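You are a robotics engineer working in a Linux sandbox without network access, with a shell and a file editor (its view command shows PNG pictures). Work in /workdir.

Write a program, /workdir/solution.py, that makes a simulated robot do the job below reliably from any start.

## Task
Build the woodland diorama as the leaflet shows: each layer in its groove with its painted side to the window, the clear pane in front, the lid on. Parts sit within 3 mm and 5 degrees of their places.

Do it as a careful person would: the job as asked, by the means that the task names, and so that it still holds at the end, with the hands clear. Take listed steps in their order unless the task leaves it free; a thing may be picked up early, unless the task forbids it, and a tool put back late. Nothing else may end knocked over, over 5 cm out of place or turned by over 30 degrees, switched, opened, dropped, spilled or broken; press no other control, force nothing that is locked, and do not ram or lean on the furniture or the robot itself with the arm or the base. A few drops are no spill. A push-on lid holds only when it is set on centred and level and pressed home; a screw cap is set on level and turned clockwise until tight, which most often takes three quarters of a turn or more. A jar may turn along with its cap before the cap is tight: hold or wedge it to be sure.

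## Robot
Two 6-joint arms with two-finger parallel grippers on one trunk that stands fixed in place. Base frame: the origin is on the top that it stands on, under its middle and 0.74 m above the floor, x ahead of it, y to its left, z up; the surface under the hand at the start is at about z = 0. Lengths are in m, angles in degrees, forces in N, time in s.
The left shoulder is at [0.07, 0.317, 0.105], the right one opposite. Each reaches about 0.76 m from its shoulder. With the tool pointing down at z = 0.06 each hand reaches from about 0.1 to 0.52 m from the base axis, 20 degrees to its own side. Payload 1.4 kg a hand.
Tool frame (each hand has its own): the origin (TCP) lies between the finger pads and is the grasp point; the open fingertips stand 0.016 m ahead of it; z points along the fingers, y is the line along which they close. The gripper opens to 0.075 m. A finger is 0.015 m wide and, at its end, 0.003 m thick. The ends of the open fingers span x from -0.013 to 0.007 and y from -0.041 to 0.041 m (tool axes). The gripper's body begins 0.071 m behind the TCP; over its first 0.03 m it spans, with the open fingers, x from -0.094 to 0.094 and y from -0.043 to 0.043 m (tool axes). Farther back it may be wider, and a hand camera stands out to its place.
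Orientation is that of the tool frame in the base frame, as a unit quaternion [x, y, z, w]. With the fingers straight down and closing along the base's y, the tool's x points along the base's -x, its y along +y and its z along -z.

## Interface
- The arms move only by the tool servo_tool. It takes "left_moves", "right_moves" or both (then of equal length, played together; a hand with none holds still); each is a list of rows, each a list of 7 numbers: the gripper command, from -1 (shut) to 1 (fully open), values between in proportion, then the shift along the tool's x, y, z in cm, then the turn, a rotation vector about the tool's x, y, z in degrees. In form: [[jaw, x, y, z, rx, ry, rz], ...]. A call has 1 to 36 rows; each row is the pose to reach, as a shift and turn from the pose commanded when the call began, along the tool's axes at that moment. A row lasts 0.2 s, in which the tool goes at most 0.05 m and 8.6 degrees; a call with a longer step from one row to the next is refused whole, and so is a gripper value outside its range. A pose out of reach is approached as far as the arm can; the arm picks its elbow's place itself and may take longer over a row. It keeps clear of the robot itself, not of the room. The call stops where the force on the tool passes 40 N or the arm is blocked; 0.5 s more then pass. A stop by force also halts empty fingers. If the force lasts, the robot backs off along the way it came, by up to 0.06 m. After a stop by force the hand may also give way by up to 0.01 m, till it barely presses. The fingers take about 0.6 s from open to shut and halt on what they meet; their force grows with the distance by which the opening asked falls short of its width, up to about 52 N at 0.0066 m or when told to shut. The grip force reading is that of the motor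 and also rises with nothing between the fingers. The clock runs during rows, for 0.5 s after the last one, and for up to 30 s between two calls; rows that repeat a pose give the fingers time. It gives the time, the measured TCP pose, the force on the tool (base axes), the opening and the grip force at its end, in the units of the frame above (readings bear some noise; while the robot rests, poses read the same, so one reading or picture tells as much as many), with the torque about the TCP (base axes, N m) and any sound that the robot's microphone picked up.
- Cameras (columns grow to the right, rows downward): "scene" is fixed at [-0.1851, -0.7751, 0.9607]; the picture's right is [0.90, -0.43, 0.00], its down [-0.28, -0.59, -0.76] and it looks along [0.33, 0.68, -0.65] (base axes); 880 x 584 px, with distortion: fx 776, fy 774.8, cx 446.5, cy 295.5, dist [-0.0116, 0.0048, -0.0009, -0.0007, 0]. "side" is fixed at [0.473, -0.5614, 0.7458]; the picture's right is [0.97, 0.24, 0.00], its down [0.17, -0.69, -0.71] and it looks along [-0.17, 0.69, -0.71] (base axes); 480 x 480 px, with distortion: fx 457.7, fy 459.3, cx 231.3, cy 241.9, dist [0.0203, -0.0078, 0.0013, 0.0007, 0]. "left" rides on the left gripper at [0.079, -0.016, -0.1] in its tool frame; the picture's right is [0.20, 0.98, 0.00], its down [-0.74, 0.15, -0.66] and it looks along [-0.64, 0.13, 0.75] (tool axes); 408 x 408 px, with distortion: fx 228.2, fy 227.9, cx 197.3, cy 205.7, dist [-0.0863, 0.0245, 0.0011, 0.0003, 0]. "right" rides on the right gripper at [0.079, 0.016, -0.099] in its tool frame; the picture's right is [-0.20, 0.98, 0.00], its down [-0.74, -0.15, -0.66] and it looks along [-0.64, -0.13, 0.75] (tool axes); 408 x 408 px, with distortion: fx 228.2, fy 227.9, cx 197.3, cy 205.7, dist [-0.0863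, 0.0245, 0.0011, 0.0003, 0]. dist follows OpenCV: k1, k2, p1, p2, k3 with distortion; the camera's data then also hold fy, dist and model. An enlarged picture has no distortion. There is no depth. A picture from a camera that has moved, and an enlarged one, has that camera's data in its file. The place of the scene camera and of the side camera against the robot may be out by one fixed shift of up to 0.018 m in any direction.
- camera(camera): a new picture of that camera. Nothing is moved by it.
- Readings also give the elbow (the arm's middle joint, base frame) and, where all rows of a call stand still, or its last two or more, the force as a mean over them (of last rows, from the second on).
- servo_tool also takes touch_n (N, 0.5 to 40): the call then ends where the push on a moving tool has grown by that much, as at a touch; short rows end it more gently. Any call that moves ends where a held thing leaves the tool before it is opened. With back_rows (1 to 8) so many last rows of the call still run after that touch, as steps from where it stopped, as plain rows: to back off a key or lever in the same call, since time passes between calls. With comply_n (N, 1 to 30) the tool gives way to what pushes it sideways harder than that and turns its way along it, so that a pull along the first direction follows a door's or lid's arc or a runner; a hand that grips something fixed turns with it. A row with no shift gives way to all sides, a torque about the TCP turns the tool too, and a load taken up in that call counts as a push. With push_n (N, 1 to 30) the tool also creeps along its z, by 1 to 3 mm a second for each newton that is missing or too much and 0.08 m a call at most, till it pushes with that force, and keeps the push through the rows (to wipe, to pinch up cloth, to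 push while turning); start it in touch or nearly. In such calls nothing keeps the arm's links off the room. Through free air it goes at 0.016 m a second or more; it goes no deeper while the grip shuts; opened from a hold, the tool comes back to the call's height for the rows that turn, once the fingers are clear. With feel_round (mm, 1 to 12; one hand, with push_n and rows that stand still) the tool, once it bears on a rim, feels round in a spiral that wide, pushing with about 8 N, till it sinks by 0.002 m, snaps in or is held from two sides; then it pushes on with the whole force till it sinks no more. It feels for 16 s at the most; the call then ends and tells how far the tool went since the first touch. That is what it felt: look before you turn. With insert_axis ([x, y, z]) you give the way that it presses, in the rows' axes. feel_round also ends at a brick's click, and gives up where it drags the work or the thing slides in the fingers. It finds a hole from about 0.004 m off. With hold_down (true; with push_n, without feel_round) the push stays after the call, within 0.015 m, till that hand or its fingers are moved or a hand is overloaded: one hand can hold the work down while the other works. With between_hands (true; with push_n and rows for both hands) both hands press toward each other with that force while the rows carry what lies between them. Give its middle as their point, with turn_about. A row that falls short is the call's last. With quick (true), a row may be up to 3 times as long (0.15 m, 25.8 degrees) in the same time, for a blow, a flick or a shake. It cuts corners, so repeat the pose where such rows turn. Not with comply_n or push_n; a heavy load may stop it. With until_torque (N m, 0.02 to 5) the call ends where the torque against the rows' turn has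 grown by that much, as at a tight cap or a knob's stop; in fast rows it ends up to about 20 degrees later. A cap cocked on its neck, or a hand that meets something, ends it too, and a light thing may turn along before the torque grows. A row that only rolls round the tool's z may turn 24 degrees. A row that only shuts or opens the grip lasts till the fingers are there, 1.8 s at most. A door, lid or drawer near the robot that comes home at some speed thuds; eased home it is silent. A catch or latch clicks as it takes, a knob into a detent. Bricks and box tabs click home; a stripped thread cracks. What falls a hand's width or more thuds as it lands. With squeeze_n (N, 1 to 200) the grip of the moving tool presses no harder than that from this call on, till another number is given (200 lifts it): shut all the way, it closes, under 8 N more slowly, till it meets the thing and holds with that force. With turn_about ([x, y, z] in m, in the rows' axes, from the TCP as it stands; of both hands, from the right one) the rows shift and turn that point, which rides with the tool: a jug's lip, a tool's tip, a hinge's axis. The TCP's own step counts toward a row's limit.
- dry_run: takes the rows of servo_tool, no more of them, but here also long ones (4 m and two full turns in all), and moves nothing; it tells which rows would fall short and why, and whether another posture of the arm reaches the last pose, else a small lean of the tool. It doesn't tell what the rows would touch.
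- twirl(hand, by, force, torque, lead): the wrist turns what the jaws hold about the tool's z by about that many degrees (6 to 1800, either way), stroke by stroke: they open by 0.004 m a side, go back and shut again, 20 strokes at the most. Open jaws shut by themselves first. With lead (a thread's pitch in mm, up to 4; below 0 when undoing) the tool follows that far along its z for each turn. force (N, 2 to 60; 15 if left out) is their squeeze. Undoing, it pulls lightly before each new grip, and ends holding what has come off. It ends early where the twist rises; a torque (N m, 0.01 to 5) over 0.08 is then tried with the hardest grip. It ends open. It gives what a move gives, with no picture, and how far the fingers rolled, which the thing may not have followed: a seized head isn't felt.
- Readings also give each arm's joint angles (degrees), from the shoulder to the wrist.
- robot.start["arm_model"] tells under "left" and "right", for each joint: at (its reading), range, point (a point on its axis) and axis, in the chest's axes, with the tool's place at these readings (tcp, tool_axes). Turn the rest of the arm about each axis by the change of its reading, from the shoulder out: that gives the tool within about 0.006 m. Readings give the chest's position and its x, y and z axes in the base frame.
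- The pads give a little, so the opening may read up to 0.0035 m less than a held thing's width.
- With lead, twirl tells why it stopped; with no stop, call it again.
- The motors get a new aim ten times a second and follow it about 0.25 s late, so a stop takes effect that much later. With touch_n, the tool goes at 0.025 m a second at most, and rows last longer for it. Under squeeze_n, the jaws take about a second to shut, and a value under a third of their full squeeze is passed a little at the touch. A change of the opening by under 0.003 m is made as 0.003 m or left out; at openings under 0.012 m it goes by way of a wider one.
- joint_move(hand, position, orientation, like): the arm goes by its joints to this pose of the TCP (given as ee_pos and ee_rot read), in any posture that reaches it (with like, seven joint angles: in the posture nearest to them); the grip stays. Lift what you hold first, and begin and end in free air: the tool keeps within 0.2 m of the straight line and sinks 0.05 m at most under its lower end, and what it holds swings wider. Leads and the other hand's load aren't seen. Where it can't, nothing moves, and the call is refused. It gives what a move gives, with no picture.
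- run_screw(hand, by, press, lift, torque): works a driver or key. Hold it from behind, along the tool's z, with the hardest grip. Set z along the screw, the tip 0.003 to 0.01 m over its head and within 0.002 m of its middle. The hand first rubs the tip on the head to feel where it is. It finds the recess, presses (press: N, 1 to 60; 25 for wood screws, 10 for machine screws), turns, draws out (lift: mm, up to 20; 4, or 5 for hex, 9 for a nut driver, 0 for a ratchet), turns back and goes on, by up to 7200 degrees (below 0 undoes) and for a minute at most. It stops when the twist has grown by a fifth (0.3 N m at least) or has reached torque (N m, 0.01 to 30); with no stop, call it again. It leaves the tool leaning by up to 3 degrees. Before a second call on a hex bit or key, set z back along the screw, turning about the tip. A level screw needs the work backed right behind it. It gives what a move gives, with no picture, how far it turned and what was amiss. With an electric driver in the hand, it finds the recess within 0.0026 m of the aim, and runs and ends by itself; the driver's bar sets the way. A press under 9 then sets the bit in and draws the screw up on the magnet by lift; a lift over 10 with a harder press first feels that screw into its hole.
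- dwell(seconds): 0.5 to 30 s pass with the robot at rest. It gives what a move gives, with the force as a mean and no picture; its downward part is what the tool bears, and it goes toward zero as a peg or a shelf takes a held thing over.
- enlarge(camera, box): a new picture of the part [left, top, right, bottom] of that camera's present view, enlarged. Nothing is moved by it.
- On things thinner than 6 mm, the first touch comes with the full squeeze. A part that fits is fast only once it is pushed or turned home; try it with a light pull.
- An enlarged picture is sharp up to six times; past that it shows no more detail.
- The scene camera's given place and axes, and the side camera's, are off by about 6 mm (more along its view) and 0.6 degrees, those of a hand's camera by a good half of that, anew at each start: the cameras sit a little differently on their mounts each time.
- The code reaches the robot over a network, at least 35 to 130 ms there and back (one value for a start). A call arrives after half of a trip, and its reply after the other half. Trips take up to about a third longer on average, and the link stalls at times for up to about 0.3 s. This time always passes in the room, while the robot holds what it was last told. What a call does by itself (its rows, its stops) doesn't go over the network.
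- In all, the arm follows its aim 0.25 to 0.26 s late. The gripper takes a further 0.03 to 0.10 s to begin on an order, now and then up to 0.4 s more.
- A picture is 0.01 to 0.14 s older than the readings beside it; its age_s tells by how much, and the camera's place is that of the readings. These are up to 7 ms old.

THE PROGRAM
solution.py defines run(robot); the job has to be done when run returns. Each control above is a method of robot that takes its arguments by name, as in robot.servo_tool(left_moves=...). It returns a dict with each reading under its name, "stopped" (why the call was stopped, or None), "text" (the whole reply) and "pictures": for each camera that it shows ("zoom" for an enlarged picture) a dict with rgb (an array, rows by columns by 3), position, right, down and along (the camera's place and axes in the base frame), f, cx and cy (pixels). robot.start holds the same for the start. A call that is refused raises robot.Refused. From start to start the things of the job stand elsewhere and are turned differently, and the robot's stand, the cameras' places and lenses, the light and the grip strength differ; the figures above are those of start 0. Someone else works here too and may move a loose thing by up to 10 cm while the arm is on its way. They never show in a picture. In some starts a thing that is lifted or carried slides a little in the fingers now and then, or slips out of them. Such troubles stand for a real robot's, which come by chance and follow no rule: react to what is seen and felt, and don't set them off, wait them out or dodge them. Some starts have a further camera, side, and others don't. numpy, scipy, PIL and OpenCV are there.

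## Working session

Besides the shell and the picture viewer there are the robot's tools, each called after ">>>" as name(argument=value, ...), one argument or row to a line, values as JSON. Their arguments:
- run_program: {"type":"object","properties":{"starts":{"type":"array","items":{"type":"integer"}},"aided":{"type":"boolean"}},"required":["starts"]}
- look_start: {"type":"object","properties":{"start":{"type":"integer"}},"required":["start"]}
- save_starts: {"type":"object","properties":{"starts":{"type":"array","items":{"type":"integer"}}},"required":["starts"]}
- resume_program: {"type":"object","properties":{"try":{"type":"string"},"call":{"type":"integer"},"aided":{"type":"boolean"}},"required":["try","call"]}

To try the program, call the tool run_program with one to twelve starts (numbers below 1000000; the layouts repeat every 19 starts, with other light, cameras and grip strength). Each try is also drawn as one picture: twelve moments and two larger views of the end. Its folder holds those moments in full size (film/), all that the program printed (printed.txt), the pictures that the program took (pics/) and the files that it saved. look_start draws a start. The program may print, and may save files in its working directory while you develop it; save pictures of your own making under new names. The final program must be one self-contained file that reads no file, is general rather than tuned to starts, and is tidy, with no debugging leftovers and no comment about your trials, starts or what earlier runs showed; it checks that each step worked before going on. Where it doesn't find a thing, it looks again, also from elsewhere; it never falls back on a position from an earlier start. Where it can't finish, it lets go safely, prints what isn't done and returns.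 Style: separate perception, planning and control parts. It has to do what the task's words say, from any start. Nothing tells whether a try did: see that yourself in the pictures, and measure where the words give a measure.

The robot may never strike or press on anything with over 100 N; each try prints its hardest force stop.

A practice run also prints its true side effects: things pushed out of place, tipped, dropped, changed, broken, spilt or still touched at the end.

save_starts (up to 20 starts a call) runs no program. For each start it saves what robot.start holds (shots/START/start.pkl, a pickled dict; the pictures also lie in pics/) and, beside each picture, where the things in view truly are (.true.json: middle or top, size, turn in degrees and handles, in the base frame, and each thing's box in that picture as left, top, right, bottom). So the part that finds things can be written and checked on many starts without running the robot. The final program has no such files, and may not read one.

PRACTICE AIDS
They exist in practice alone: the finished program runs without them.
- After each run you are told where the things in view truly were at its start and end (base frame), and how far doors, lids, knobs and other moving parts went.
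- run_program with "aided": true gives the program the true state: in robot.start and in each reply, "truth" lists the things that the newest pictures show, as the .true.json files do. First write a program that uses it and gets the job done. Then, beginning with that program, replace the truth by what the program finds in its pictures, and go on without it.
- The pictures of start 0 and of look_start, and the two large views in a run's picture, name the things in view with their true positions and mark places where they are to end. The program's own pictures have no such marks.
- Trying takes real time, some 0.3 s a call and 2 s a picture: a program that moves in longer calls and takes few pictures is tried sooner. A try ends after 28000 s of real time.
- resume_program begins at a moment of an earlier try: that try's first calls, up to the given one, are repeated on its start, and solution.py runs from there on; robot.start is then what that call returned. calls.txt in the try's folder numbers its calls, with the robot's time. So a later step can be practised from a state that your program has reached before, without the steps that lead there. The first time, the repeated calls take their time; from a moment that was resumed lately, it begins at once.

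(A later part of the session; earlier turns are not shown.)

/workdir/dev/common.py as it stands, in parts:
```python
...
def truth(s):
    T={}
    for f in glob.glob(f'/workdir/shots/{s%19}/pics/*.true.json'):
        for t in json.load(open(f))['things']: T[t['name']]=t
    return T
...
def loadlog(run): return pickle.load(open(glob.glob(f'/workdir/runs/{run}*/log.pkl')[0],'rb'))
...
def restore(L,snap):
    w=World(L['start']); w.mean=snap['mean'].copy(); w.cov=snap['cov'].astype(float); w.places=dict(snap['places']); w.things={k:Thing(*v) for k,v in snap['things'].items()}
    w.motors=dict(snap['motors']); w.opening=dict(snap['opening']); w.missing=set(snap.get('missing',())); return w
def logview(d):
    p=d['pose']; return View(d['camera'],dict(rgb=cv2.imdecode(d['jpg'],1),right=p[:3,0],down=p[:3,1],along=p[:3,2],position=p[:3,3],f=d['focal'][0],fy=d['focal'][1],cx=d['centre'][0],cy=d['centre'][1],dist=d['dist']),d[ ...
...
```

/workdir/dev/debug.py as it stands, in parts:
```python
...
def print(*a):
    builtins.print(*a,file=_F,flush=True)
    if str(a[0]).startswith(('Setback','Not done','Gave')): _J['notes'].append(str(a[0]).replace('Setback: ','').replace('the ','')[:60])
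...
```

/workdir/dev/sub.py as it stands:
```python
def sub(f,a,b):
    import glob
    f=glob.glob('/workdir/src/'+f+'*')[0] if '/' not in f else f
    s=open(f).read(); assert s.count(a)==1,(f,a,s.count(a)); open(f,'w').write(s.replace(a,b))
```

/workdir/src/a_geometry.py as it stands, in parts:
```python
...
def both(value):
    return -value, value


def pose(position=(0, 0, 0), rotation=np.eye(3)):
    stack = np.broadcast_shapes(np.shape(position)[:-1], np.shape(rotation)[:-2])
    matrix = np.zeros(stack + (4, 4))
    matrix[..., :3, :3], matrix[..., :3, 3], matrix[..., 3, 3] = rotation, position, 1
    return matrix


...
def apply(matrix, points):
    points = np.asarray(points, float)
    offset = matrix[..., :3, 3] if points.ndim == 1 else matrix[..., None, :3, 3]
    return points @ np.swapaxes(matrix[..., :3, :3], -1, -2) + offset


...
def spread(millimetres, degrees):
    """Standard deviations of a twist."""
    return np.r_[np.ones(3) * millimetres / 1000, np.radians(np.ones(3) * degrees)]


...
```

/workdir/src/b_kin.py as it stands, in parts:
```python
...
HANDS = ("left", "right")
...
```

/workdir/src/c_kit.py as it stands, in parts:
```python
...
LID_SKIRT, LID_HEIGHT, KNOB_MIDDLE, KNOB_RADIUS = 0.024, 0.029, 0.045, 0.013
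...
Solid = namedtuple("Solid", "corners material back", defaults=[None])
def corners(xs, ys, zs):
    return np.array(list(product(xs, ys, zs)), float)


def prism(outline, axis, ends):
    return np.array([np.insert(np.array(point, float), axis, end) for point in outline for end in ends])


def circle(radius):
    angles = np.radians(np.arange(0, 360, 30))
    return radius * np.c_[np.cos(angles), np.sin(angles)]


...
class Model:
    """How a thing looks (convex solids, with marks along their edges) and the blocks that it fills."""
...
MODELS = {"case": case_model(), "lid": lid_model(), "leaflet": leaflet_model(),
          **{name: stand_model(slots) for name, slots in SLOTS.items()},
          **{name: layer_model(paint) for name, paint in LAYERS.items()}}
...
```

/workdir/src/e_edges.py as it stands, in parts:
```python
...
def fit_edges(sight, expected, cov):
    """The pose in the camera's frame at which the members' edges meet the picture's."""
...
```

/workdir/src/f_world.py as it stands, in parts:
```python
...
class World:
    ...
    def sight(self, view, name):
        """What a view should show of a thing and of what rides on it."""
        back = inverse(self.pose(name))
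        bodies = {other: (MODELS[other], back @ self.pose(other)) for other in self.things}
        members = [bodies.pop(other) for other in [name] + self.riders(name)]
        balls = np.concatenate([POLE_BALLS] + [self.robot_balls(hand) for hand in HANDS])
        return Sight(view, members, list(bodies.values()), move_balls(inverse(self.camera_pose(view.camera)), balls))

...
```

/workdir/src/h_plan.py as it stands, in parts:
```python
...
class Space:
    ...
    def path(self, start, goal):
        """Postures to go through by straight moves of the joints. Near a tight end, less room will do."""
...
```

```bash
cd /workdir && awk '/t=556.4/,/t=607.7/' runs/024_start198/debug.txt | cut -c1-150 | head -75; cat dev/show.py
```

```text
seat ['lid'] t=556.4 real=713 call=298
      call299 left rows14 lag [-0.2  0.7 -0.7 -0.3 -0.6  0. ] strain 5.0 F [0.4, -0.4, -1.7] w 0.0229 
      call300 right rows14 lag [ 0.   0.1 -0.2 -0.3  0.2  0.4] strain 2.5 F [0.1, 0.4, 0.8] w 0.0 
    fit#272 right case 0.64 n894 c0.81/2038 [1.2 1.9 1.1 0.1 0.  0. ]
    fit#273 right lid 0.79 n165 c1.00/196 [ 5.9 -7.3 -0.5 -0.1 -0.4  1.6]
    fit#274 left case 0.58 n20 c0.98/50 [ 1.2 -2.2 -0.5 -0.3 -0.2  0. ]
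    fit#275 left lid 0.75 n175 c0.96/85 [-4.5  4.9  0.4  0.1  0.1 -1.4]
    fit#276 scene case 0.74 n141 c0.88/417 [-0.4 -1.8 -0.1  0.   0.   0.1]
    fit#277 scene lid 0.47 n185 c0.89/92 [-1.9  0.1  0.5  0.2 -0.2  0.2]
  off seat [-1.4 -9.3 47.4 -0.9  0.4  0.4] in hand [ 0.5 -0.4  0.2  0.4 -0.1  0.2]
      call304 left rows10 lag [-0.  -0.2  0.2 -1.3 -0.4  0.1] strain 4.9 F [1.5, -0.3, -1.0] w 0.0229 
    fit#278 right case 0.65 n430 c0.81/1864 [-0.3 -0.2  0.2  0.   0.   0. ]
    fit#279 right lid 0.77 n165 c0.99/155 [ 0.9 -2.1  0.1 -0.2  0.2  1.1]
    fit#280 left case 0.44 n14 c0.98/23 [ 1.5 -0.3  0.1  0.  -0.1 -0.3]
    fit#281 left lid 0.74 n176 c0.95/78 [-0.5  0.6 -0.2 -0.1 -0.1 -1.2]
    fit#282 scene case 0.76 n45 c0.94/287 [-0.1 -0.1 -0.1  0.   0.   0. ]
    fit#283 scene lid 0.40 n185 c0.92/87 [-2.2  0.7  0.5  0.1 -0.2  0.1]
  off seat [-2.3 -4.4 29.8 -1.   0.7  0.3] in hand [ 0.3 -0.4  0.4  0.4  0.1  0.2]
      call308 left rows3 lag [ 0.1 -0.1 -0.2 -1.  -0.7  0.3] strain 5.9 F [1.9, -0.2, -0.6] w 0.0229 
      call309 left rows3 lag [-0.  -0.1 -0.2 -0.9 -0.9  0.2] strain 6.0 F [-0.3, -0.6, -2.5] w 0.0229 
      call310 left rows3 lag [ 0.1 -0.1 -0.1 -0.9 -0.9  0.1] strain 5.4 F [-1.6, 0.4, -3.4] w 0.0229 
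  settled 1.1 in 3
      call311 left rows8 lag [-0.  -0.  -0.4 -1.   0.5  0.1] strain 6.3 F [0.7, 0.1, -1.4] w 0.0229 
    fit#284 right case 0.61 n142 c0.89/1015 [-0.2 -0.1 -0.1 -0.2  0.   0. ]
    fit#285 right lid 0.74 n272 c0.95/178 [1.2 0.3 0.3 0.2 0.  0.5]
    fit#286 left case 0.40 n14 c0.96/22 [ 0.8 -0.3  0.1  0.  -0.1 -0.1]
    fit#287 left lid 0.74 n175 c0.89/76 [-0.7 -0.4 -0.4 -0.3 -0.2 -0.5]
    fit#288 scene case 0.77 n25 c0.97/142 [-0.1  0.  -0.1  0.   0.   0. ]
    fit#289 scene lid 0.38 n185 c0.90/79 [-1.7  1.   0.2  0.1 -0.2  0.1]
  off seat [ 1.4 -4.3 14.3 -0.7 -0.4 -0.1] in hand [ 0.6 -0.3  0.2  0.4 -0.1  0.1]
      call315 left rows7 lag [ 0.1 -0.  -0.  -0.5 -0.4  0.2] strain 2.5 F [1.7, -1.6, -0.6] w 0.0229 
Setback: the lid caught on the rim.
take_stock ['lid'] t=577.5 real=744 call=315
locate ['case'] t=577.5 real=744 call=315
    fit#290 right case 0.66 n889 c0.83/2031 [-0.3  0.5  0.  -0.1  0.  -0.2]
    fit#291 left lid 0.76 n176 c0.93/92 [-0.2  0.1  0.1 -0.2 -0.1 -0.1]
    fit#292 right lid 0.75 n165 c1.00/195 [ 0.4 -2.  -1.6  0.1  0.   0.2]
seat ['lid'] t=577.5 real=746 call=318
      call319 left rows3 lag [-0.1  0.2 -0.4 -0.4 -0.6  0.5] strain 3.9 F [-0.9, -0.4, -2.1] w 0.0229 
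    fit#293 right case 0.67 n894 c0.82/2032 [-0.3  0.2  0.2 -0.1  0.   0.1]
    fit#294 right lid 0.77 n165 c1.00/187 [ 1.2 -0.2  0.7  0.4  0.   0.9]
    fit#295 left case 0.44 n17 c0.97/31 [ 0.8 -0.4  0.1  0.   0.  -0.2]
    fit#296 left lid 0.76 n174 c0.93/88 [-1.  -0.2 -0.4 -0.4  0.  -0.8]
    fit#297 scene case 0.74 n206 c0.90/500 [ 0.7 -1.4  0.   0.   0.   0.2]
    fit#298 scene lid 0.46 n186 c0.90/92 [-2.2  0.8  0.7  0.1 -0.2 -0.1]
  off seat [-1.8 -0.1 48.9 -0.1  0.2  0. ] in hand [ 0.8 -0.2  0.3  0.7 -0.3  0.2]
      call323 left rows9 lag [-0.  -0.6  0.5 -1.5 -0.1 -0.2] strain 4.7 F [3.1, -0.9, -0.8] w 0.0229 
    fit#299 right case 0.64 n417 c0.80/1848 [ 0.1  0.4  0.1  0.   0.  -0.1]
    fit#300 right lid 0.77 n165 c0.99/164 [ 0.6 -1.3 -0.1 -0.2  0.1  0.8]
    fit#301 left case 0.28 n14 c0.91/19 [ 0.7 -0.4  0.   0.   0.  -0.1]
    fit#302 left lid 0.74 n174 c0.93/87 [-0.6  0.3 -0.2 -0.2  0.  -0.9]
    fit#303 scene case 0.76 n46 c0.94/274 [-0.1  0.  -0.1  0.   0.   0.1]
    fit#304 scene lid 0.26 n185 c0.86/100 [ 0.1 -1.8 -0.3 -0.1  0.  -0.2]
  off seat [-1.7 -3.8 29.1 -1.2  0.6 -0.1] in hand [ 0.7 -0.3  0.2  0.6 -0.2  0.1]
      call327 left rows3 lag [-0.  -0.2 -0.2 -1.  -0.2 -0.3] strain 6.0 F [2.8, -0.9, -0.4] w 0.0229 
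      call328 left rows3 lag [ 0.   0.  -0.7 -0.7 -0.3 -0.3] strain 7.0 F [1.8, -0.1, -2.2] w 0.0229 
      call329 left rows3 lag [-0.1  0.  -0.4 -0.7 -0.3 -0.5] strain 5.0 F [-1.1, 0.1, -3.3] w 0.0229 
      call330 left rows3 lag [-0.1  0.1 -0.4 -0.6 -0.3 -0.5] strain 4.5 F [-2.1, 0.7, -3.5] w 0.0229 
  settled 2.4 in 4
      call331 left rows8 lag [-0.2  0.8  0.4 -1.   0.7  0.1] strain 7.6 F [-2.0, 4.1, 16.2] w 0.0229 
    fit#305 right case 0.68 n250 c0.85/1501 [-0.2 -0.1 -0.2  0.   0.   0. ]
    fit#306 right lid 0.76 n333 c0.99/149 [-0.9 -1.   2.7 -0.6  1.   1. ]
    fit#307 left case 0.28 n15 c0.99/25 [ 0.4  0.6  0.3  0.1  0.  -0.1]
    fit#308 left lid 0.73 n178 c0.93/83 [ 0.   0.3 -1.8 -0.3  0.  -1.1]
    fit#309 scene case 0.76 n45 c0.97/208 [-0.1  0.1  0.   0.   0.   0. ]
    fit#310 scene lid 0.28 n186 c0.83/86 [ 0.3 -1.8 -0.3 -0.1  0.  -0.1]
  off seat [-0.3 -2.1 26.  -0.2  0.1  0. ] in hand [-0.4 -1.   0.8 -0.4  0.8  0.1]
      call335 left rows6 lag [-0.1  0.4 -0.8  0.3  0.1  0.1] strain 2.4 F [-2.1, 1.1, -3.9] w 0.0229 
Setback: the lid caught on the rim.
take_stock ['lid'] t=593.9 real=769 call=335
locate ['case'] t=593.9 real=769 call=335
    fit#311 right case 0.66 n890 c0.81/2051 [ 0.   0.1 -0.2 -0.1  0.   0. ]
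    fit#312 left lid 0.74 n178 c0.95/86 [ 0.1  0.  -0.4 -0.4 -0.1 -0.1]
    fit#313 right lid 0.75 n165 c0.99/192 [-0.2 -1.6 -2.2  0.1  0.   0.2]
seat ['lid'] t=593.9 real=771 call=338
# show.py run idx... : overlays of logged fits (suffix r = raw)
from common import *
L=loadlog(sys.argv[1]); ims=[]
for a in sys.argv[2:]:
    e=L['log'][int(a.rstrip('r'))]; w=restore(L,e['world']); v=logview(e['view'])
    ims.append(overlay(v,[],1) if a.endswith('r') else drawfit(w,v,e['name'],e['fit'][0]))
sheet(ims,min(3,len(ims)) if len(ims)!=4 else 2,size=400,labels=sys.argv[2:])
```

```bash
cd /workdir && export OMP_NUM_THREADS=1 OPENBLAS_NUM_THREADS=1 && cat dev/common.py && cd dev && python3 show.py 024_start198 278 279 281 284 285 283; ls -la ../v | tail -3
```

```text
import sys,glob,json,pickle,os
def load_src(g,upto=None):
    for f in sorted(glob.glob('/workdir/src/*.py')):
        exec(compile(open(f).read(),f,'exec'),g)
        if upto and os.path.basename(f).startswith(upto): break
load_src(globals())
np.set_printoptions(precision=4,suppress=True,linewidth=170)
def truth(s):
    T={}
    for f in glob.glob(f'/workdir/shots/{s%19}/pics/*.true.json'):
        for t in json.load(open(f))['things']: T[t['name']]=t
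    return T
def tpose(t): return on_table(t['centre'][0],t['centre'][1],t['yaw'])
def start(s): return pickle.load(open(f'/workdir/shots/{s}/start.pkl','rb'))
def loadlog(run): return pickle.load(open(glob.glob(f'/workdir/runs/{run}*/log.pkl')[0],'rb'))
def sheet(ims,cols,out='/workdir/v/a.png',size=None,labels=None):
    ims=[np.ascontiguousarray(i) for i in ims]
    if size: ims=[cv2.resize(i,(int(i.shape[1]*size/i.shape[0]),size),interpolation=cv2.INTER_AREA if i.shape[0]>size else cv2.INTER_CUBIC) for i in ims]
    h=max(i.shape[0] for i in ims); w=max(i.shape[1] for i in ims); rows=-(-len(ims)//cols)
    S=np.zeros((rows*h,cols*w,3),np.uint8)
    for k,i in enumerate(ims):
        i=i.copy(); cv2.putText(i,str(labels[k] if labels else k),(4,16),0,0.55,(255,0,255),2)
        S[k//cols*h:k//cols*h+i.shape[0],k%cols*w:k%cols*w+i.shape[1]]=i
    cv2.imwrite(out,S[:,:,::-1])
def overlay(view,items,k=2):
    im=cv2.resize((255*(view.rgb/255.)**.8).astype(np.uint8),None,fx=k,fy=k,interpolation=cv2.INTER_CUBIC)
    for px,al,w in items:
        for p,a,c in zip(px,al,w):
            p=(p+.5)*k-.5
            if np.abs(p).max()>1e4: continue
            cv2.line(im,tuple(((p-2*a)*16).astype(int).tolist()),tuple(((p+2*a)*16).astype(int).tolist()),(0,255,0) if c>.5 else (255,0,0),1,cv2.LINE_AA,4)
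    return im
def restore(L,snap):
    w=World(L['start']); w.mean=snap['mean'].copy(); w.cov=snap['cov'].astype(float); w.places=dict(snap['places']); w.things={k:Thing(*v) for k,v in snap['things'].items()}
    w.motors=dict(snap['motors']); w.opening=dict(snap['opening']); w.missing=set(snap.get('missing',())); return w
def logview(d):
    p=d['pose']; return View(d['camera'],dict(rgb=cv2.imdecode(d['jpg'],1),right=p[:3,0],down=p[:3,1],along=p[:3,2],position=p[:3,3],f=d['focal'][0],fy=d['focal'][1],cx=d['centre'][0],cy=d['centre'][1],dist=d['dist']),d['cast'])
def drawfit(w,view,name,P,k=1):
    e=Edges(w.sight(view,name),P,np.diag(MODEL_ERROR**2))
    if e.count<8: return overlay(view,[],k)
    e.settle(np.zeros((1,6)),np.zeros(6),np.diag(MODEL_ERROR**-2.)*100)
    return overlay(view,[(e.pixels,e.along,e.sure)],k)
-rw-r--r--  1 agent agent 3198148 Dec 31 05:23 sc3.png
-rw-r--r--  1 agent agent 2129155 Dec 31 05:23 sc4.png
-rw-r--r--  1 agent agent  872921 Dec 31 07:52 x.png
```

View /workdir/v/a.png

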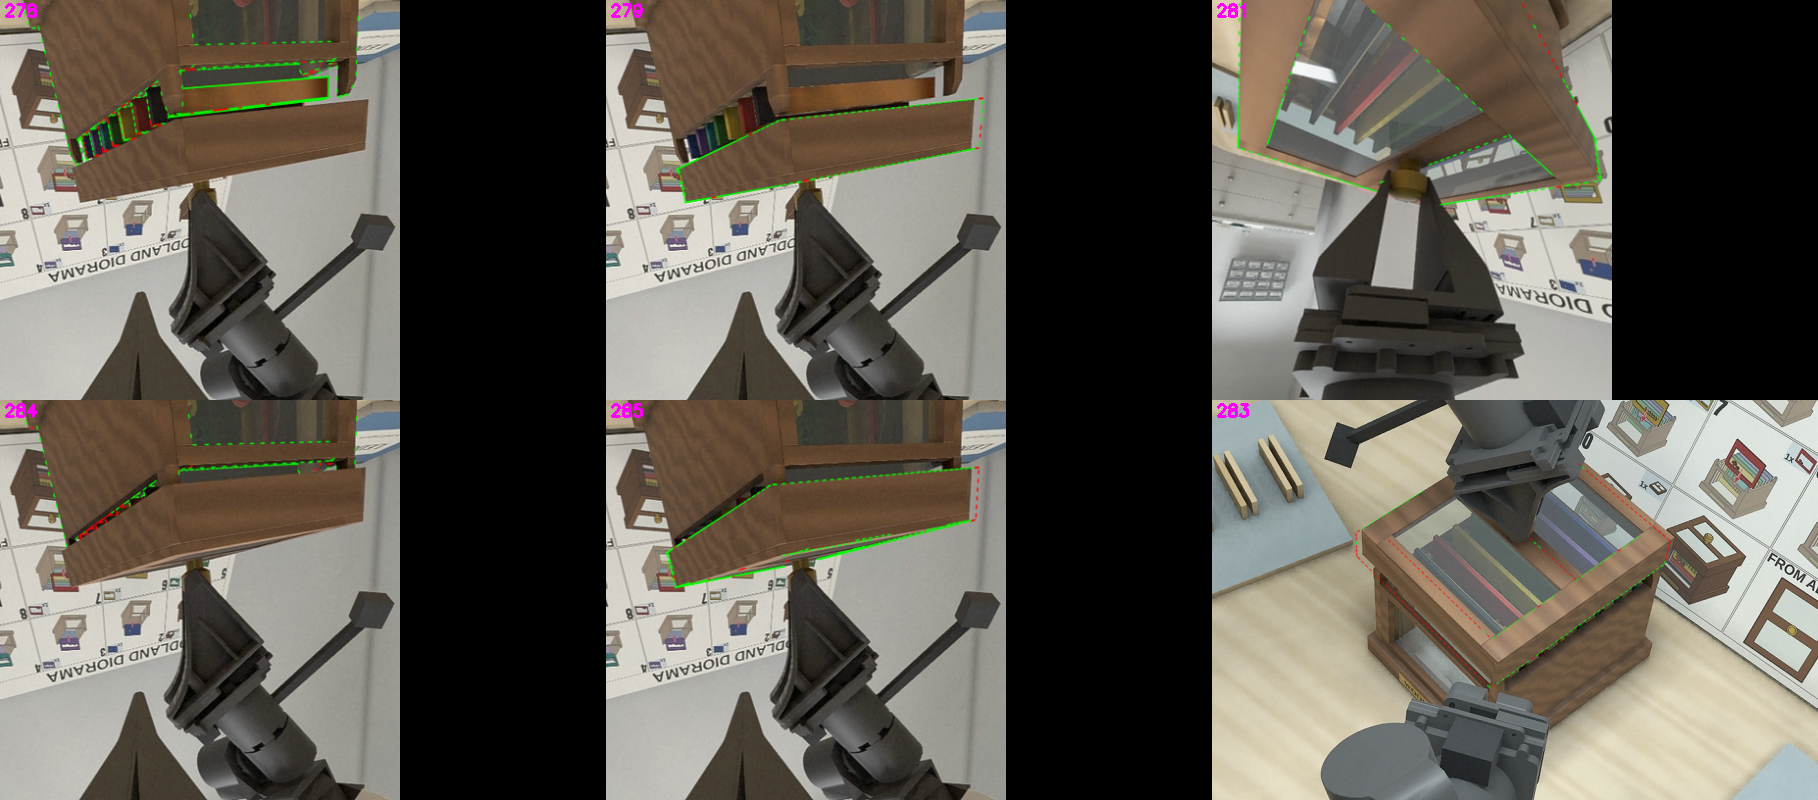

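```bash
cd /workdir/dev && export OMP_NUM_THREADS=1 OPENBLAS_NUM_THREADS=1 && python3 -c "
from common import *
t=truth(0)
for k in ('skylight lid','diorama case','clear pane','layer rack'): print(t[k])
" && cat > t_lid.py <<'EOF'
from common import *
def lidm(H=.029,X=.079,Y=.091,wx=.0605,wy=.076,S=.024,bar=.009):
    top=S,H
    solids = [Solid(corners(both(wx+.0005), both(bar), top), DARK_WOOD),
              Solid(corners(both(wx+.0005), both(wy+.001), (S+.0015, S+.0025)), BACKGROUND),
              Solid(prism(circle(KNOB_RADIUS), 2, (H, 0.055)), SCENERY)]
    for side in both(1):
        solids += [Solid(corners((side * wx, side * X), both(Y), top), DARK_WOOD),
                   Solid(corners(both(X), (side * wy, side * Y), top), DARK_WOOD),
                   Solid(corners((side * (X-.004), side * X), both(Y), (0, S)), DARK_WOOD),
                   Solid(corners(both(X), (side * (Y-.004), side * Y), (0, S)), DARK_WOOD)]
    return Model(solids, MODELS['lid'].blocks, 0.005)
if __name__=='__main__':
    D=[]
    for r in sorted(glob.glob('/workdir/runs/024_*')):
        L=loadlog(os.path.basename(r)); n={}
        for e in L['log']:
            if e['name']=='lid' and e['fit'][2]>.6:
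                par=e['world']['things']['lid'][0]; cam=e['view']['camera']
                kind='own' if cam==par else 'watch' if par in HANDS and cam in HANDS else 'fixed' if cam not in HANDS else 'stand'
                n[kind]=n.get(kind,0)+1
                if n[kind]<=1+(kind=='watch'): D.append((kind,restore(L,e['world']),logview(e['view']),e['fit'][0]))
    print(len(D))
    def test(**k):
        MODELS['lid']=lidm(**k); R={}
        for kind,w,v,P in D:
            f=fit_edges(w.sight(v,'lid'),P,np.diag(spread(3,1)**2))
            R.setdefault(kind,[]).append((f.score,1000*(np.linalg.norm(f.pose[:3,3])-np.linalg.norm(P[:3,3]))))
        print(k,{a:np.mean(b,0).round(3).tolist() for a,b in R.items()},flush=True)
    test()
    for k in (dict(H=.0285),dict(H=.0295),dict(H=.03),dict(H=.0305),dict(H=.031)): test(**k)
EOF
time python3 t_lid.py
```

```text
{'name': 'skylight lid', 'centre': [0.375, -0.229, 0.036], 'size': [0.158, 0.182, 0.055], 'yaw': -106.0, 'tilt': 0, 'foot_top_z': [0.008, 0.063]}
{'name': 'diorama case', 'centre': [0.358, 0.141, 0.062], 'size': [0.16, 0.184, 0.123], 'yaw': -93.0, 'tilt': 0, 'foot_top_z': [0.0, 0.123]}
{'name': 'clear pane', 'centre': [0.218, -0.185, 0.058], 'size': [0.13, 0.004, 0.1], 'yaw': -106.0, 'tilt': 0, 'foot_top_z': [0.008, 0.108]}
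{'name': 'layer rack', 'centre': [0.317, 0.4, 0.014], 'size': [0.2, 0.28, 0.028], 'yaw': -103.0, 'tilt': 0, 'foot_top_z': [0.0, 0.028], 'box': [-6, 62, 196, 279]}
57
{} {'stand': [0.759, -0.368], 'watch': [0.742, -2.057], 'own': [0.76, -0.262], 'fixed': [0.714, -1.733]}
{'H': 0.0285} {'stand': [0.748, -0.649], 'watch': [0.725, -3.712], 'own': [0.761, -0.646], 'fixed': [0.685, -2.45]}
{'H': 0.0295} {'stand': [0.765, -0.023], 'watch': [0.754, -0.745], 'own': [0.758, 0.094], 'fixed': [0.745, -0.541]}
{'H': 0.03} {'stand': [0.767, 0.356], 'watch': [0.766, 1.128], 'own': [0.759, 0.436], 'fixed': [0.761, 0.504]}
{'H': 0.0305} {'stand': [0.767, 0.759], 'watch': [0.779, 2.863], 'own': [0.76, 0.838], 'fixed': [0.774, 1.637]}
{'H': 0.031} {'stand': [0.768, 1.125], 'watch': [0.781, 3.983], 'own': [0.755, 1.166], 'fixed': [0.776, 2.547]}
real	0m20.665s
user	0m19.076s
sys	0m1.181s
```

```bash
cd /workdir/dev && export OMP_NUM_THREADS=1 OPENBLAS_NUM_THREADS=1 && sed -i 's/^    for k in (dict(H=.0285).*/    for k in eval(sys.argv[1]): test(**{**dict(H=.031,S=.025),**k})/; /^    test()$/d' t_lid.py && python3 t_lid.py "[{},dict(H=.0315),dict(H=.032),dict(X=.0785),dict(X=.0795),dict(Y=.0905),dict(Y=.0915),dict(wx=.0595),dict(wx=.06),dict(wx=.061),dict(wx=.0615),dict(wy=.0745),dict(wy=.075),dict(wy=.0755),dict(wy=.0765),dict(wy=.077),dict(bar=.008),dict(bar=.01),dict(S=.024),dict(S=.026),dict(S=.027)]" | sed "s/'H': 0.031, //; s/'S': 0.025//"
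```

```text
57
{} {'stand': [0.764, 1.12], 'watch': [0.78, 3.864], 'own': [0.756, 1.162], 'fixed': [0.777, 2.554]}
{'H': 0.0315, } {'stand': [0.768, 1.513], 'watch': [0.776, 5.04], 'own': [0.756, 1.523], 'fixed': [0.772, 3.613]}
{'H': 0.032, } {'stand': [0.769, 1.878], 'watch': [0.762, 5.803], 'own': [0.753, 1.869], 'fixed': [0.761, 4.434]}
{, 'X': 0.0785} {'stand': [0.768, 0.399], 'watch': [0.781, 3.312], 'own': [0.755, 0.656], 'fixed': [0.775, 0.89]}
{, 'X': 0.0795} {'stand': [0.756, 1.864], 'watch': [0.78, 4.534], 'own': [0.748, 1.701], 'fixed': [0.767, 3.774]}
{, 'Y': 0.0905} {'stand': [0.767, 0.8], 'watch': [0.782, 3.249], 'own': [0.769, 0.819], 'fixed': [0.784, 1.444]}
{, 'Y': 0.0915} {'stand': [0.753, 1.561], 'watch': [0.778, 4.593], 'own': [0.744, 1.34], 'fixed': [0.766, 3.63]}
{, 'wx': 0.0595} {'stand': [0.753, 1.203], 'watch': [0.78, 4.062], 'own': [0.741, 1.472], 'fixed': [0.769, 3.179]}
{, 'wx': 0.06} {'stand': [0.763, 1.12], 'watch': [0.78, 3.963], 'own': [0.754, 1.304], 'fixed': [0.775, 2.95]}
{, 'wx': 0.061} {'stand': [0.757, 1.023], 'watch': [0.78, 3.771], 'own': [0.752, 1.135], 'fixed': [0.772, 1.925]}
{, 'wx': 0.0615} {'stand': [0.739, 1.052], 'watch': [0.778, 3.678], 'own': [0.731, 1.029], 'fixed': [0.763, 1.524]}
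{, 'wy': 0.0745} {'stand': [0.735, 1.341], 'watch': [0.768, 4.17], 'own': [0.712, 1.271], 'fixed': [0.751, 2.081]}
{, 'wy': 0.075} {'stand': [0.734, 1.409], 'watch': [0.773, 4.109], 'own': [0.717, 1.593], 'fixed': [0.763, 2.417]}
{, 'wy': 0.0755} {'stand': [0.749, 1.181], 'watch': [0.778, 4.011], 'own': [0.736, 1.027], 'fixed': [0.772, 2.507]}
{, 'wy': 0.0765} {'stand': [0.777, 1.094], 'watch': [0.782, 3.774], 'own': [0.775, 1.193], 'fixed': [0.778, 2.614]}
{, 'wy': 0.077} {'stand': [0.777, 1.274], 'watch': [0.78, 3.631], 'own': [0.774, 1.275], 'fixed': [0.777, 2.666]}
{, 'bar': 0.008} {'stand': [0.745, 1.206], 'watch': [0.777, 3.795], 'own': [0.733, 1.243], 'fixed': [0.765, 2.432]}
{, 'bar': 0.01} {'stand': [0.794, 1.229], 'watch': [0.782, 4.052], 'own': [0.774, 1.246], 'fixed': [0.796, 2.48]}
{'S': 0.024} {'stand': [0.768, 1.111], 'watch': [0.782, 3.987], 'own': [0.755, 1.167], 'fixed': [0.778, 2.653]}
{'S': 0.026} {'stand': [0.76, 1.131], 'watch': [0.779, 3.899], 'own': [0.759, 1.186], 'fixed': [0.776, 2.551]}
{'S': 0.027} {'stand': [0.73, 1.332], 'watch': [0.771, 4.021], 'own': [0.751, 1.226], 'fixed': [0.762, 2.58]}
```

```bash
cd /workdir/dev && export OMP_NUM_THREADS=1 OPENBLAS_NUM_THREADS=1 && sed -i 's/dict(H=.031,S=.025)/dict(H=.0308,S=.025,bar=.01,wy=.0767,wx=.0603,X=.0788,Y=.0908)/; s/print(k,/print({a:b for a,b in k.items() if a in KK},/; s/for k in eval(sys.argv\[1\]): test/for k in eval(sys.argv[1]): KK=k; test/' t_lid.py && python3 t_lid.py "[{},dict(H=.0304),dict(H=.0312),dict(X=.0784),dict(X=.0792),dict(Y=.0904),dict(Y=.0912),dict(wx=.0599),dict(wx=.0607),dict(wy=.0763),dict(wy=.0771),dict(bar=.0096),dict(bar=.0105),dict(S=.0245),dict(S=.0255)]"
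```

```text
57
{} {'stand': [0.792, 0.978], 'watch': [0.782, 2.852], 'own': [0.784, 0.909], 'fixed': [0.798, 1.044]}
{'H': 0.0304} {'stand': [0.791, 0.669], 'watch': [0.779, 1.982], 'own': [0.783, 0.61], 'fixed': [0.792, 0.221]}
{'H': 0.0312} {'stand': [0.792, 1.277], 'watch': [0.781, 3.845], 'own': [0.782, 1.208], 'fixed': [0.798, 1.924]}
{'X': 0.0784} {'stand': [0.787, 0.551], 'watch': [0.783, 2.398], 'own': [0.78, 0.554], 'fixed': [0.796, -0.302]}
{'X': 0.0792} {'stand': [0.79, 1.393], 'watch': [0.781, 3.386], 'own': [0.777, 1.243], 'fixed': [0.794, 2.352]}
{'Y': 0.0904} {'stand': [0.781, 0.79], 'watch': [0.781, 2.357], 'own': [0.769, 0.672], 'fixed': [0.796, -0.068]}
{'Y': 0.0912} {'stand': [0.797, 1.204], 'watch': [0.783, 3.43], 'own': [0.787, 1.189], 'fixed': [0.798, 2.134]}
{'wx': 0.0599} {'stand': [0.796, 0.939], 'watch': [0.783, 2.922], 'own': [0.781, 0.936], 'fixed': [0.797, 1.287]}
{'wx': 0.0607} {'stand': [0.785, 1.012], 'watch': [0.78, 2.766], 'own': [0.781, 0.878], 'fixed': [0.795, 0.786]}
{'wy': 0.0763} {'stand': [0.797, 0.833], 'watch': [0.785, 3.026], 'own': [0.786, 0.851], 'fixed': [0.798, 0.955]}
{'wy': 0.0771} {'stand': [0.782, 1.122], 'watch': [0.78, 2.838], 'own': [0.771, 0.992], 'fixed': [0.794, 1.114]}
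{'bar': 0.0096} {'stand': [0.787, 0.883], 'watch': [0.781, 2.801], 'own': [0.782, 0.865], 'fixed': [0.793, 1.075]}
{'bar': 0.0105} {'stand': [0.796, 1.075], 'watch': [0.782, 2.895], 'own': [0.784, 0.967], 'fixed': [0.8, 1.025]}
{'S': 0.0245} {'stand': [0.792, 0.975], 'watch': [0.782, 2.97], 'own': [0.784, 0.903], 'fixed': [0.798, 1.066]}
{'S': 0.0255} {'stand': [0.792, 0.975], 'watch': [0.782, 2.863], 'own': [0.784, 0.903], 'fixed': [0.797, 1.031]}
```

```bash
cd /workdir/dev && export OMP_NUM_THREADS=1 OPENBLAS_NUM_THREADS=1 && cat sub.py && python3 - <<'EOF'
from sub import sub
sub('c_','LID_SKIRT, LID_HEIGHT, KNOB_MIDDLE, KNOB_RADIUS = 0.024, 0.029,','LID_SKIRT, LID_HEIGHT, KNOB_MIDDLE, KNOB_RADIUS = 0.025, 0.0309,')
sub('c_','both(0.061), both(0.009), top)','both(0.061), both(0.0103), top)')
sub('c_','(0.0255, 0.0265)','(0.0265, 0.0275)')
sub('c_','(side * 0.0605, side * 0.079)','(side * 0.06, side * 0.079)')
EOF
cat > t_pane.py <<'EOF'
from common import *
def panem(B=.088,T=.1,X=.065,F=.002):
    return Model([Solid(corners(both(X), both(F), (B, T)), COPPER)], MODELS['clear pane'].blocks, 0.002)
N='clear pane'; D=[]
for r in sorted(glob.glob('/workdir/runs/024_*')):
    L=loadlog(os.path.basename(r)); n={}
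    for e in L['log']:
        if e['name']==N and e['fit'][2]>.55 and e['fit'][3]>60:
            par=e['world']['things'][N][0]; cam=e['view']['camera']
            kind='own' if cam==par else 'watch' if par in HANDS and cam in HANDS else 'fixed' if cam not in HANDS else par
            n[kind]=n.get(kind,0)+1
            if n[kind]<=2+2*(kind=='watch'): D.append((kind,restore(L,e['world']),logview(e['view']),e['fit'][0]))
print(len(D))
for k in eval(sys.argv[1]):
    MODELS[N]=panem(**k); R={}
    for kind,w,v,P in D:
        f=fit_edges(w.sight(v,N),P,np.diag(spread(3,.5)**2))
        R.setdefault(kind,[]).append((f.score,1000*(np.linalg.norm(apply(f.pose,(0,0,.094)))-np.linalg.norm(apply(P,(0,0,.094))))))
    print(k,{a:np.mean(b,0).round(3).tolist() for a,b in R.items()},flush=True)
EOF
python3 t_pane.py "[{},dict(B=.087),dict(B=.0875),dict(B=.0885),dict(B=.089),dict(X=.0645),dict(X=.0655),dict(F=.0017),dict(F=.0023),dict(F=.0026)]"
```

```text
def sub(f,a,b):
    import glob
    f=glob.glob('/workdir/src/'+f+'*')[0] if '/' not in f else f
    s=open(f).read(); assert s.count(a)==1,(f,a,s.count(a)); open(f,'w').write(s.replace(a,b))
106
{} {'board': [0.738, 0.184], 'watch': [0.719, 0.262], 'case': [0.738, -0.839], 'own': [0.662, -0.462], 'fixed': [0.765, -0.049]}
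{'B': 0.087} {'board': [0.742, 1.452], 'watch': [0.685, 2.575], 'case': [0.731, 1.062], 'own': [0.703, 1.339], 'fixed': [0.758, 0.359]}
{'B': 0.0875} {'board': [0.737, 0.835], 'watch': [0.708, 1.494], 'case': [0.739, -0.048], 'own': [0.687, 0.459], 'fixed': [0.765, 0.162]}
{'B': 0.0885} {'board': [0.743, -0.425], 'watch': [0.724, -0.951], 'case': [0.737, -2.074], 'own': [0.68, -1.206], 'fixed': [0.76, -0.277]}
{'B': 0.089} {'board': [0.743, -1.132], 'watch': [0.723, -1.756], 'case': [0.729, -3.534], 'own': [0.709, -1.898], 'fixed': [0.747, -0.471]}
{'X': 0.0645} {'board': [0.743, -0.202], 'watch': [0.72, -0.458], 'case': [0.744, -1.132], 'own': [0.665, -0.662], 'fixed': [0.765, -0.269]}
{'X': 0.0655} {'board': [0.737, 0.511], 'watch': [0.719, 0.976], 'case': [0.742, -0.415], 'own': [0.669, -0.227], 'fixed': [0.764, 0.142]}
{'F': 0.0017} {'board': [0.722, -2.731], 'watch': [0.715, -0.461], 'case': [0.726, -2.571], 'own': [0.676, -4.0], 'fixed': [0.743, -0.526]}
{'F': 0.0023} {'board': [0.724, 3.051], 'watch': [0.715, 2.084], 'case': [0.738, 0.991], 'own': [0.655, 3.244], 'fixed': [0.748, 0.45]}
{'F': 0.0026} {'board': [0.696, 5.961], 'watch': [0.704, 3.119], 'case': [0.726, 2.842], 'own': [0.667, 6.733], 'fixed': [0.686, 0.991]}
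```

```bash
cd /workdir && awk '/^seat \[.clear/,/^pick \[.lid/' runs/024_start197/debug.txt | grep -v "call[0-9]* [a-z]* rows3" | cut -c1-150 | head -64
```

```text
seat ['clear pane'] t=422.6 real=557 call=249
      call250 right rows14 lag [ 0.   0.4 -0.3  0.8  0.6 -1. ] strain 2.3 F [0.5, 0.0, -0.4] w 0.0363 
      call251 left rows13 lag [ 0.   0.6 -0.7 -1.2 -0.5 -0.2] strain 7.1 F [1.0, -0.1, 0.1] w 0.0031 
      call252 right rows5 lag [ 0.3  0.6 -0.6  0.5  0.2 -0.5] strain 2.2 F [0.8, 0.0, -0.7] w 0.0363 
    fit#206 right case 0.68 n413 c0.77/1735 [ 1.5 -2.3 -2.6 -0.5 -0.8  0.3]
    fit#207 right clear pane 0.79 n178 c0.96/261 [-4.6  1.6  0.1 -0.2  0.6  0.2]
    fit#208 left case 0.77 n280 c0.70/387 [ 1.1 -0.6  0.5 -0.1 -0.1 -0.1]
    fit#209 left clear pane 0.68 n112 c0.44/243 [ 0.7  0.  -0.5  0.1  0.1  0.1]
  off seat [ -8.6   1.7 107.    0.6   1.8   0.1] in hand [-3.   0.   0.2 -0.1  0.5  0.1]
      call255 left rows12 lag [-0.1  0.   0.3 -1.7 -0.  -0.3] strain 4.7 F [-0.1, -0.2, 0.5] w 0.0031 
    fit#210 right case 0.67 n372 c0.72/1702 [ 0.2 -0.6 -0.6 -0.1 -0.3  0.1]
    fit#211 right clear pane 0.74 n128 c0.91/265 [-2.6  0.1 -1.4 -0.1  0.1  0. ]
    fit#212 left case 0.71 n470 c0.73/834 [ 0.6  0.3  0.2 -0.2  0.1 -0.1]
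    fit#213 left clear pane 0.71 n107 c0.48/243 [ 0.4 -0.1  0.   0.  -0.1 -0.1]
  off seat [-5.   0.3 80.8  0.1  1.5  0. ] in hand [-4.5  0.  -0.1 -0.1  0.6  0. ]
  settled 0.8 in 2
      call260 left rows8 lag [-0.   0.4  0.3 -1.  -0.  -0. ] strain 2.5 F [-2.0, 6.9, 3.9] w 0.0031 
    fit#214 right case 0.61 n368 c0.73/1732 [ 0.5 -0.4 -0.6  0.  -0.1  0.3]
    fit#215 right clear pane 0.75 n147 c0.90/253 [ 0.3  0.2  1.3 -0.1  0.   0. ]
    fit#216 left case 0.67 n503 c0.70/789 [-0.6  0.2 -0.9  0.   0.1  0.1]
    fit#217 left clear pane 0.65 n107 c0.43/237 [ 0.1  0.  -0.2  0.   0.   0. ]
  off seat [ 2.9  0.3 79.7  0.1 -0.9 -0.1] in hand [-4.5  0.   0.4 -0.1  0.9  0. ]
      call263 left rows7 lag [-0.1 -0.4 -0.6  0.4  0.   0. ] strain 6.7 F [-0.2, -0.3, -2.6] w 0.0031 
Setback: the clear pane caught on the rim.
take_stock ['clear pane'] t=442.8 real=587 call=263
locate ['case'] t=442.8 real=587 call=263
    fit#218 right case 0.71 n351 c0.76/1728 [ 0.6 -1.  -0.1 -0.1 -0.1  0.8]
    fit#219 left clear pane 0.73 n107 c0.55/236 [-0.1  0.1 -2.5  0.1  1.4  0.2]
    fit#220 right clear pane 0.80 n181 c0.96/253 [-2.4 -0.5 -1.6 -0.1  0.7 -0.1]
seat ['clear pane'] t=442.8 real=590 call=266
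      call268 right rows9 lag [-0.6  0.3 -0.1  0.  -0.  -0.1] strain 2.2 F [-0.2, -0.7, -0.3] w 0.0363 
    fit#221 right case 0.68 n392 c0.60/1794 [ 4.  -3.1 -2.2 -0.5 -0.4  0.1]
    fit#222 right clear pane 0.76 n82 c0.89/175 [0.2 0.3 0.5 0.  0.3 0. ]
    fit#223 left case 0.79 n258 c0.72/364 [ 0.2  0.4  0.9  0.  -0.1 -0.1]
    fit#224 left clear pane 0.71 n114 c0.62/247 [ 0.4  0.  -0.3  0.  -0.1  0. ]
  off seat [ -4.7  -1.3 106.9  -0.5   1.5  -0.3] in hand [-5.5  0.  -1.2 -0.1  2.8  0. ]
Setback: this grip does not take the clear pane to its place.
take_stock ['clear pane'] t=447.4 real=596 call=270
locate ['case'] t=447.4 real=596 call=270
    fit#225 right case 0.69 n387 c0.59/1814 [ 0.  -0.2 -0.1 -0.1 -0.1  0. ]
    fit#226 left clear pane 0.70 n106 c0.66/244 [ 1.3  0.2 -0.5  0.1 -0.5  0.1]
    fit#227 right clear pane 0.79 n82 c0.82/174 [-0.4  0.   0.6  0.   0.4 -0.1]
hand_over ['clear pane'] t=447.4 real=599 call=273
      call274 right rows2 lag [-0.8  0.3 -0.   0.1  0.2 -0.3] strain 2.1 F [-0.1, -0.7, -0.8] w 0.0363 
      call275 right rows10 lag [ 0.1  0.3 -0.1 -0.7 -0.4  0.4] strain 3.6 F [-0.5, -0.8, -0.9] w 0.0363 
      call276 left rows14 lag [-0.1 -0.3  0.4 -1.4  0.1  0.9] strain 4.6 F [1.5, 0.1, 0.5] w 0.0031 
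      call277 right rows26 lag [ 0.1  0.2 -0.5  0.3  0.7 -1.1] strain 3.8 F [2.1, -0.6, 1.7] w 0.0363 
    fit#228 left clear pane 0.75 n107 c0.66/243 [ 0.2  0.1 -0.5  0.1 -0.4  0. ]
    fit#229 right clear pane 0.70 n132 c0.57/272 [-0.4 -2.7 -1.2 -0.7 -0.4 -0.5]
    fit#230 scene clear pane 0.77 n50 c0.65/136 [ 0.5 -0.1 -0.4  0.  -0.1  0. ]
  off seat [-212.4  274.9  257.    51.4  -15.7   -1. ] in hand [-4.7  0.1 -2.3  0.   2.   0. ]
      call281 right rows8 lag [-0.1  0.1 -0.5  0.2 -0.1  0. ] strain 2.3 F [-0.4, 0.1, 0.2] w 0.0363 
    fit#231 left clear pane 0.67 n108 c0.59/246 [0.4 0.  0.5 0.  0.2 0. ]
    fit#232 right clear pane 0.71 n132 c0.48/261 [ 0.6 -2.6  1.3 -0.4  0.1  0.1]
  off seat [-211.3  273.6  258.1   51.4  -15.5   -0.9] in hand [-3.3  0.2 -1.4  0.   2.3  0. ]
  settled 3.5 in 4
      call288 right rows2 lag [-0.1  0.1 -0.2  0.4  0.7 -0.5] strain 1.8 F [1.0, 1.5, 2.1] w 0.0031 
  grip right pinch [54.5 -0.  88.5] z [-0.98, -0.0, -0.18] w 0.0031 50.5
      call289 left rows2 lag [-0.1 -0.2  0.2 -0.2  0.   0.8] strain 1.6 F [-0.1, 0.1, 1.0] w 0.0363 
      call290 left rows8 lag [ 0.3 -0.4  0.   0.4 -0.5 -0.1] strain 1.9 F [1.4, -0.9, 0.2] w 0.0363 
      call291 left rows24 lag [ 0.1 -0.3  0.1  0.6  0.4 -0.6] strain 3.7 F [-2.0, 0.0, -2.1] w 0.0363 
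hand_over ['clear pane'] t=479.6 real=637 call=291
      call292 left rows2 lag [ 0.1 -0.3  0.2  0.6  0.4 -0.6] strain 3.7 F [-1.7, -0.2, -2.0] w 0.0363 
      call294 right rows10 lag [-0.2  0.2 -0.5 -0.9  0.2  0.2] strain 5.8 F [-0.2, 0.1, 0.7] w 0.0031 
```

```bash
cd /workdir/dev && export OMP_NUM_THREADS=1 OPENBLAS_NUM_THREADS=1 && python3 show.py 024_start197 210 211 212 214 215 217
```

```text
(no output)
```

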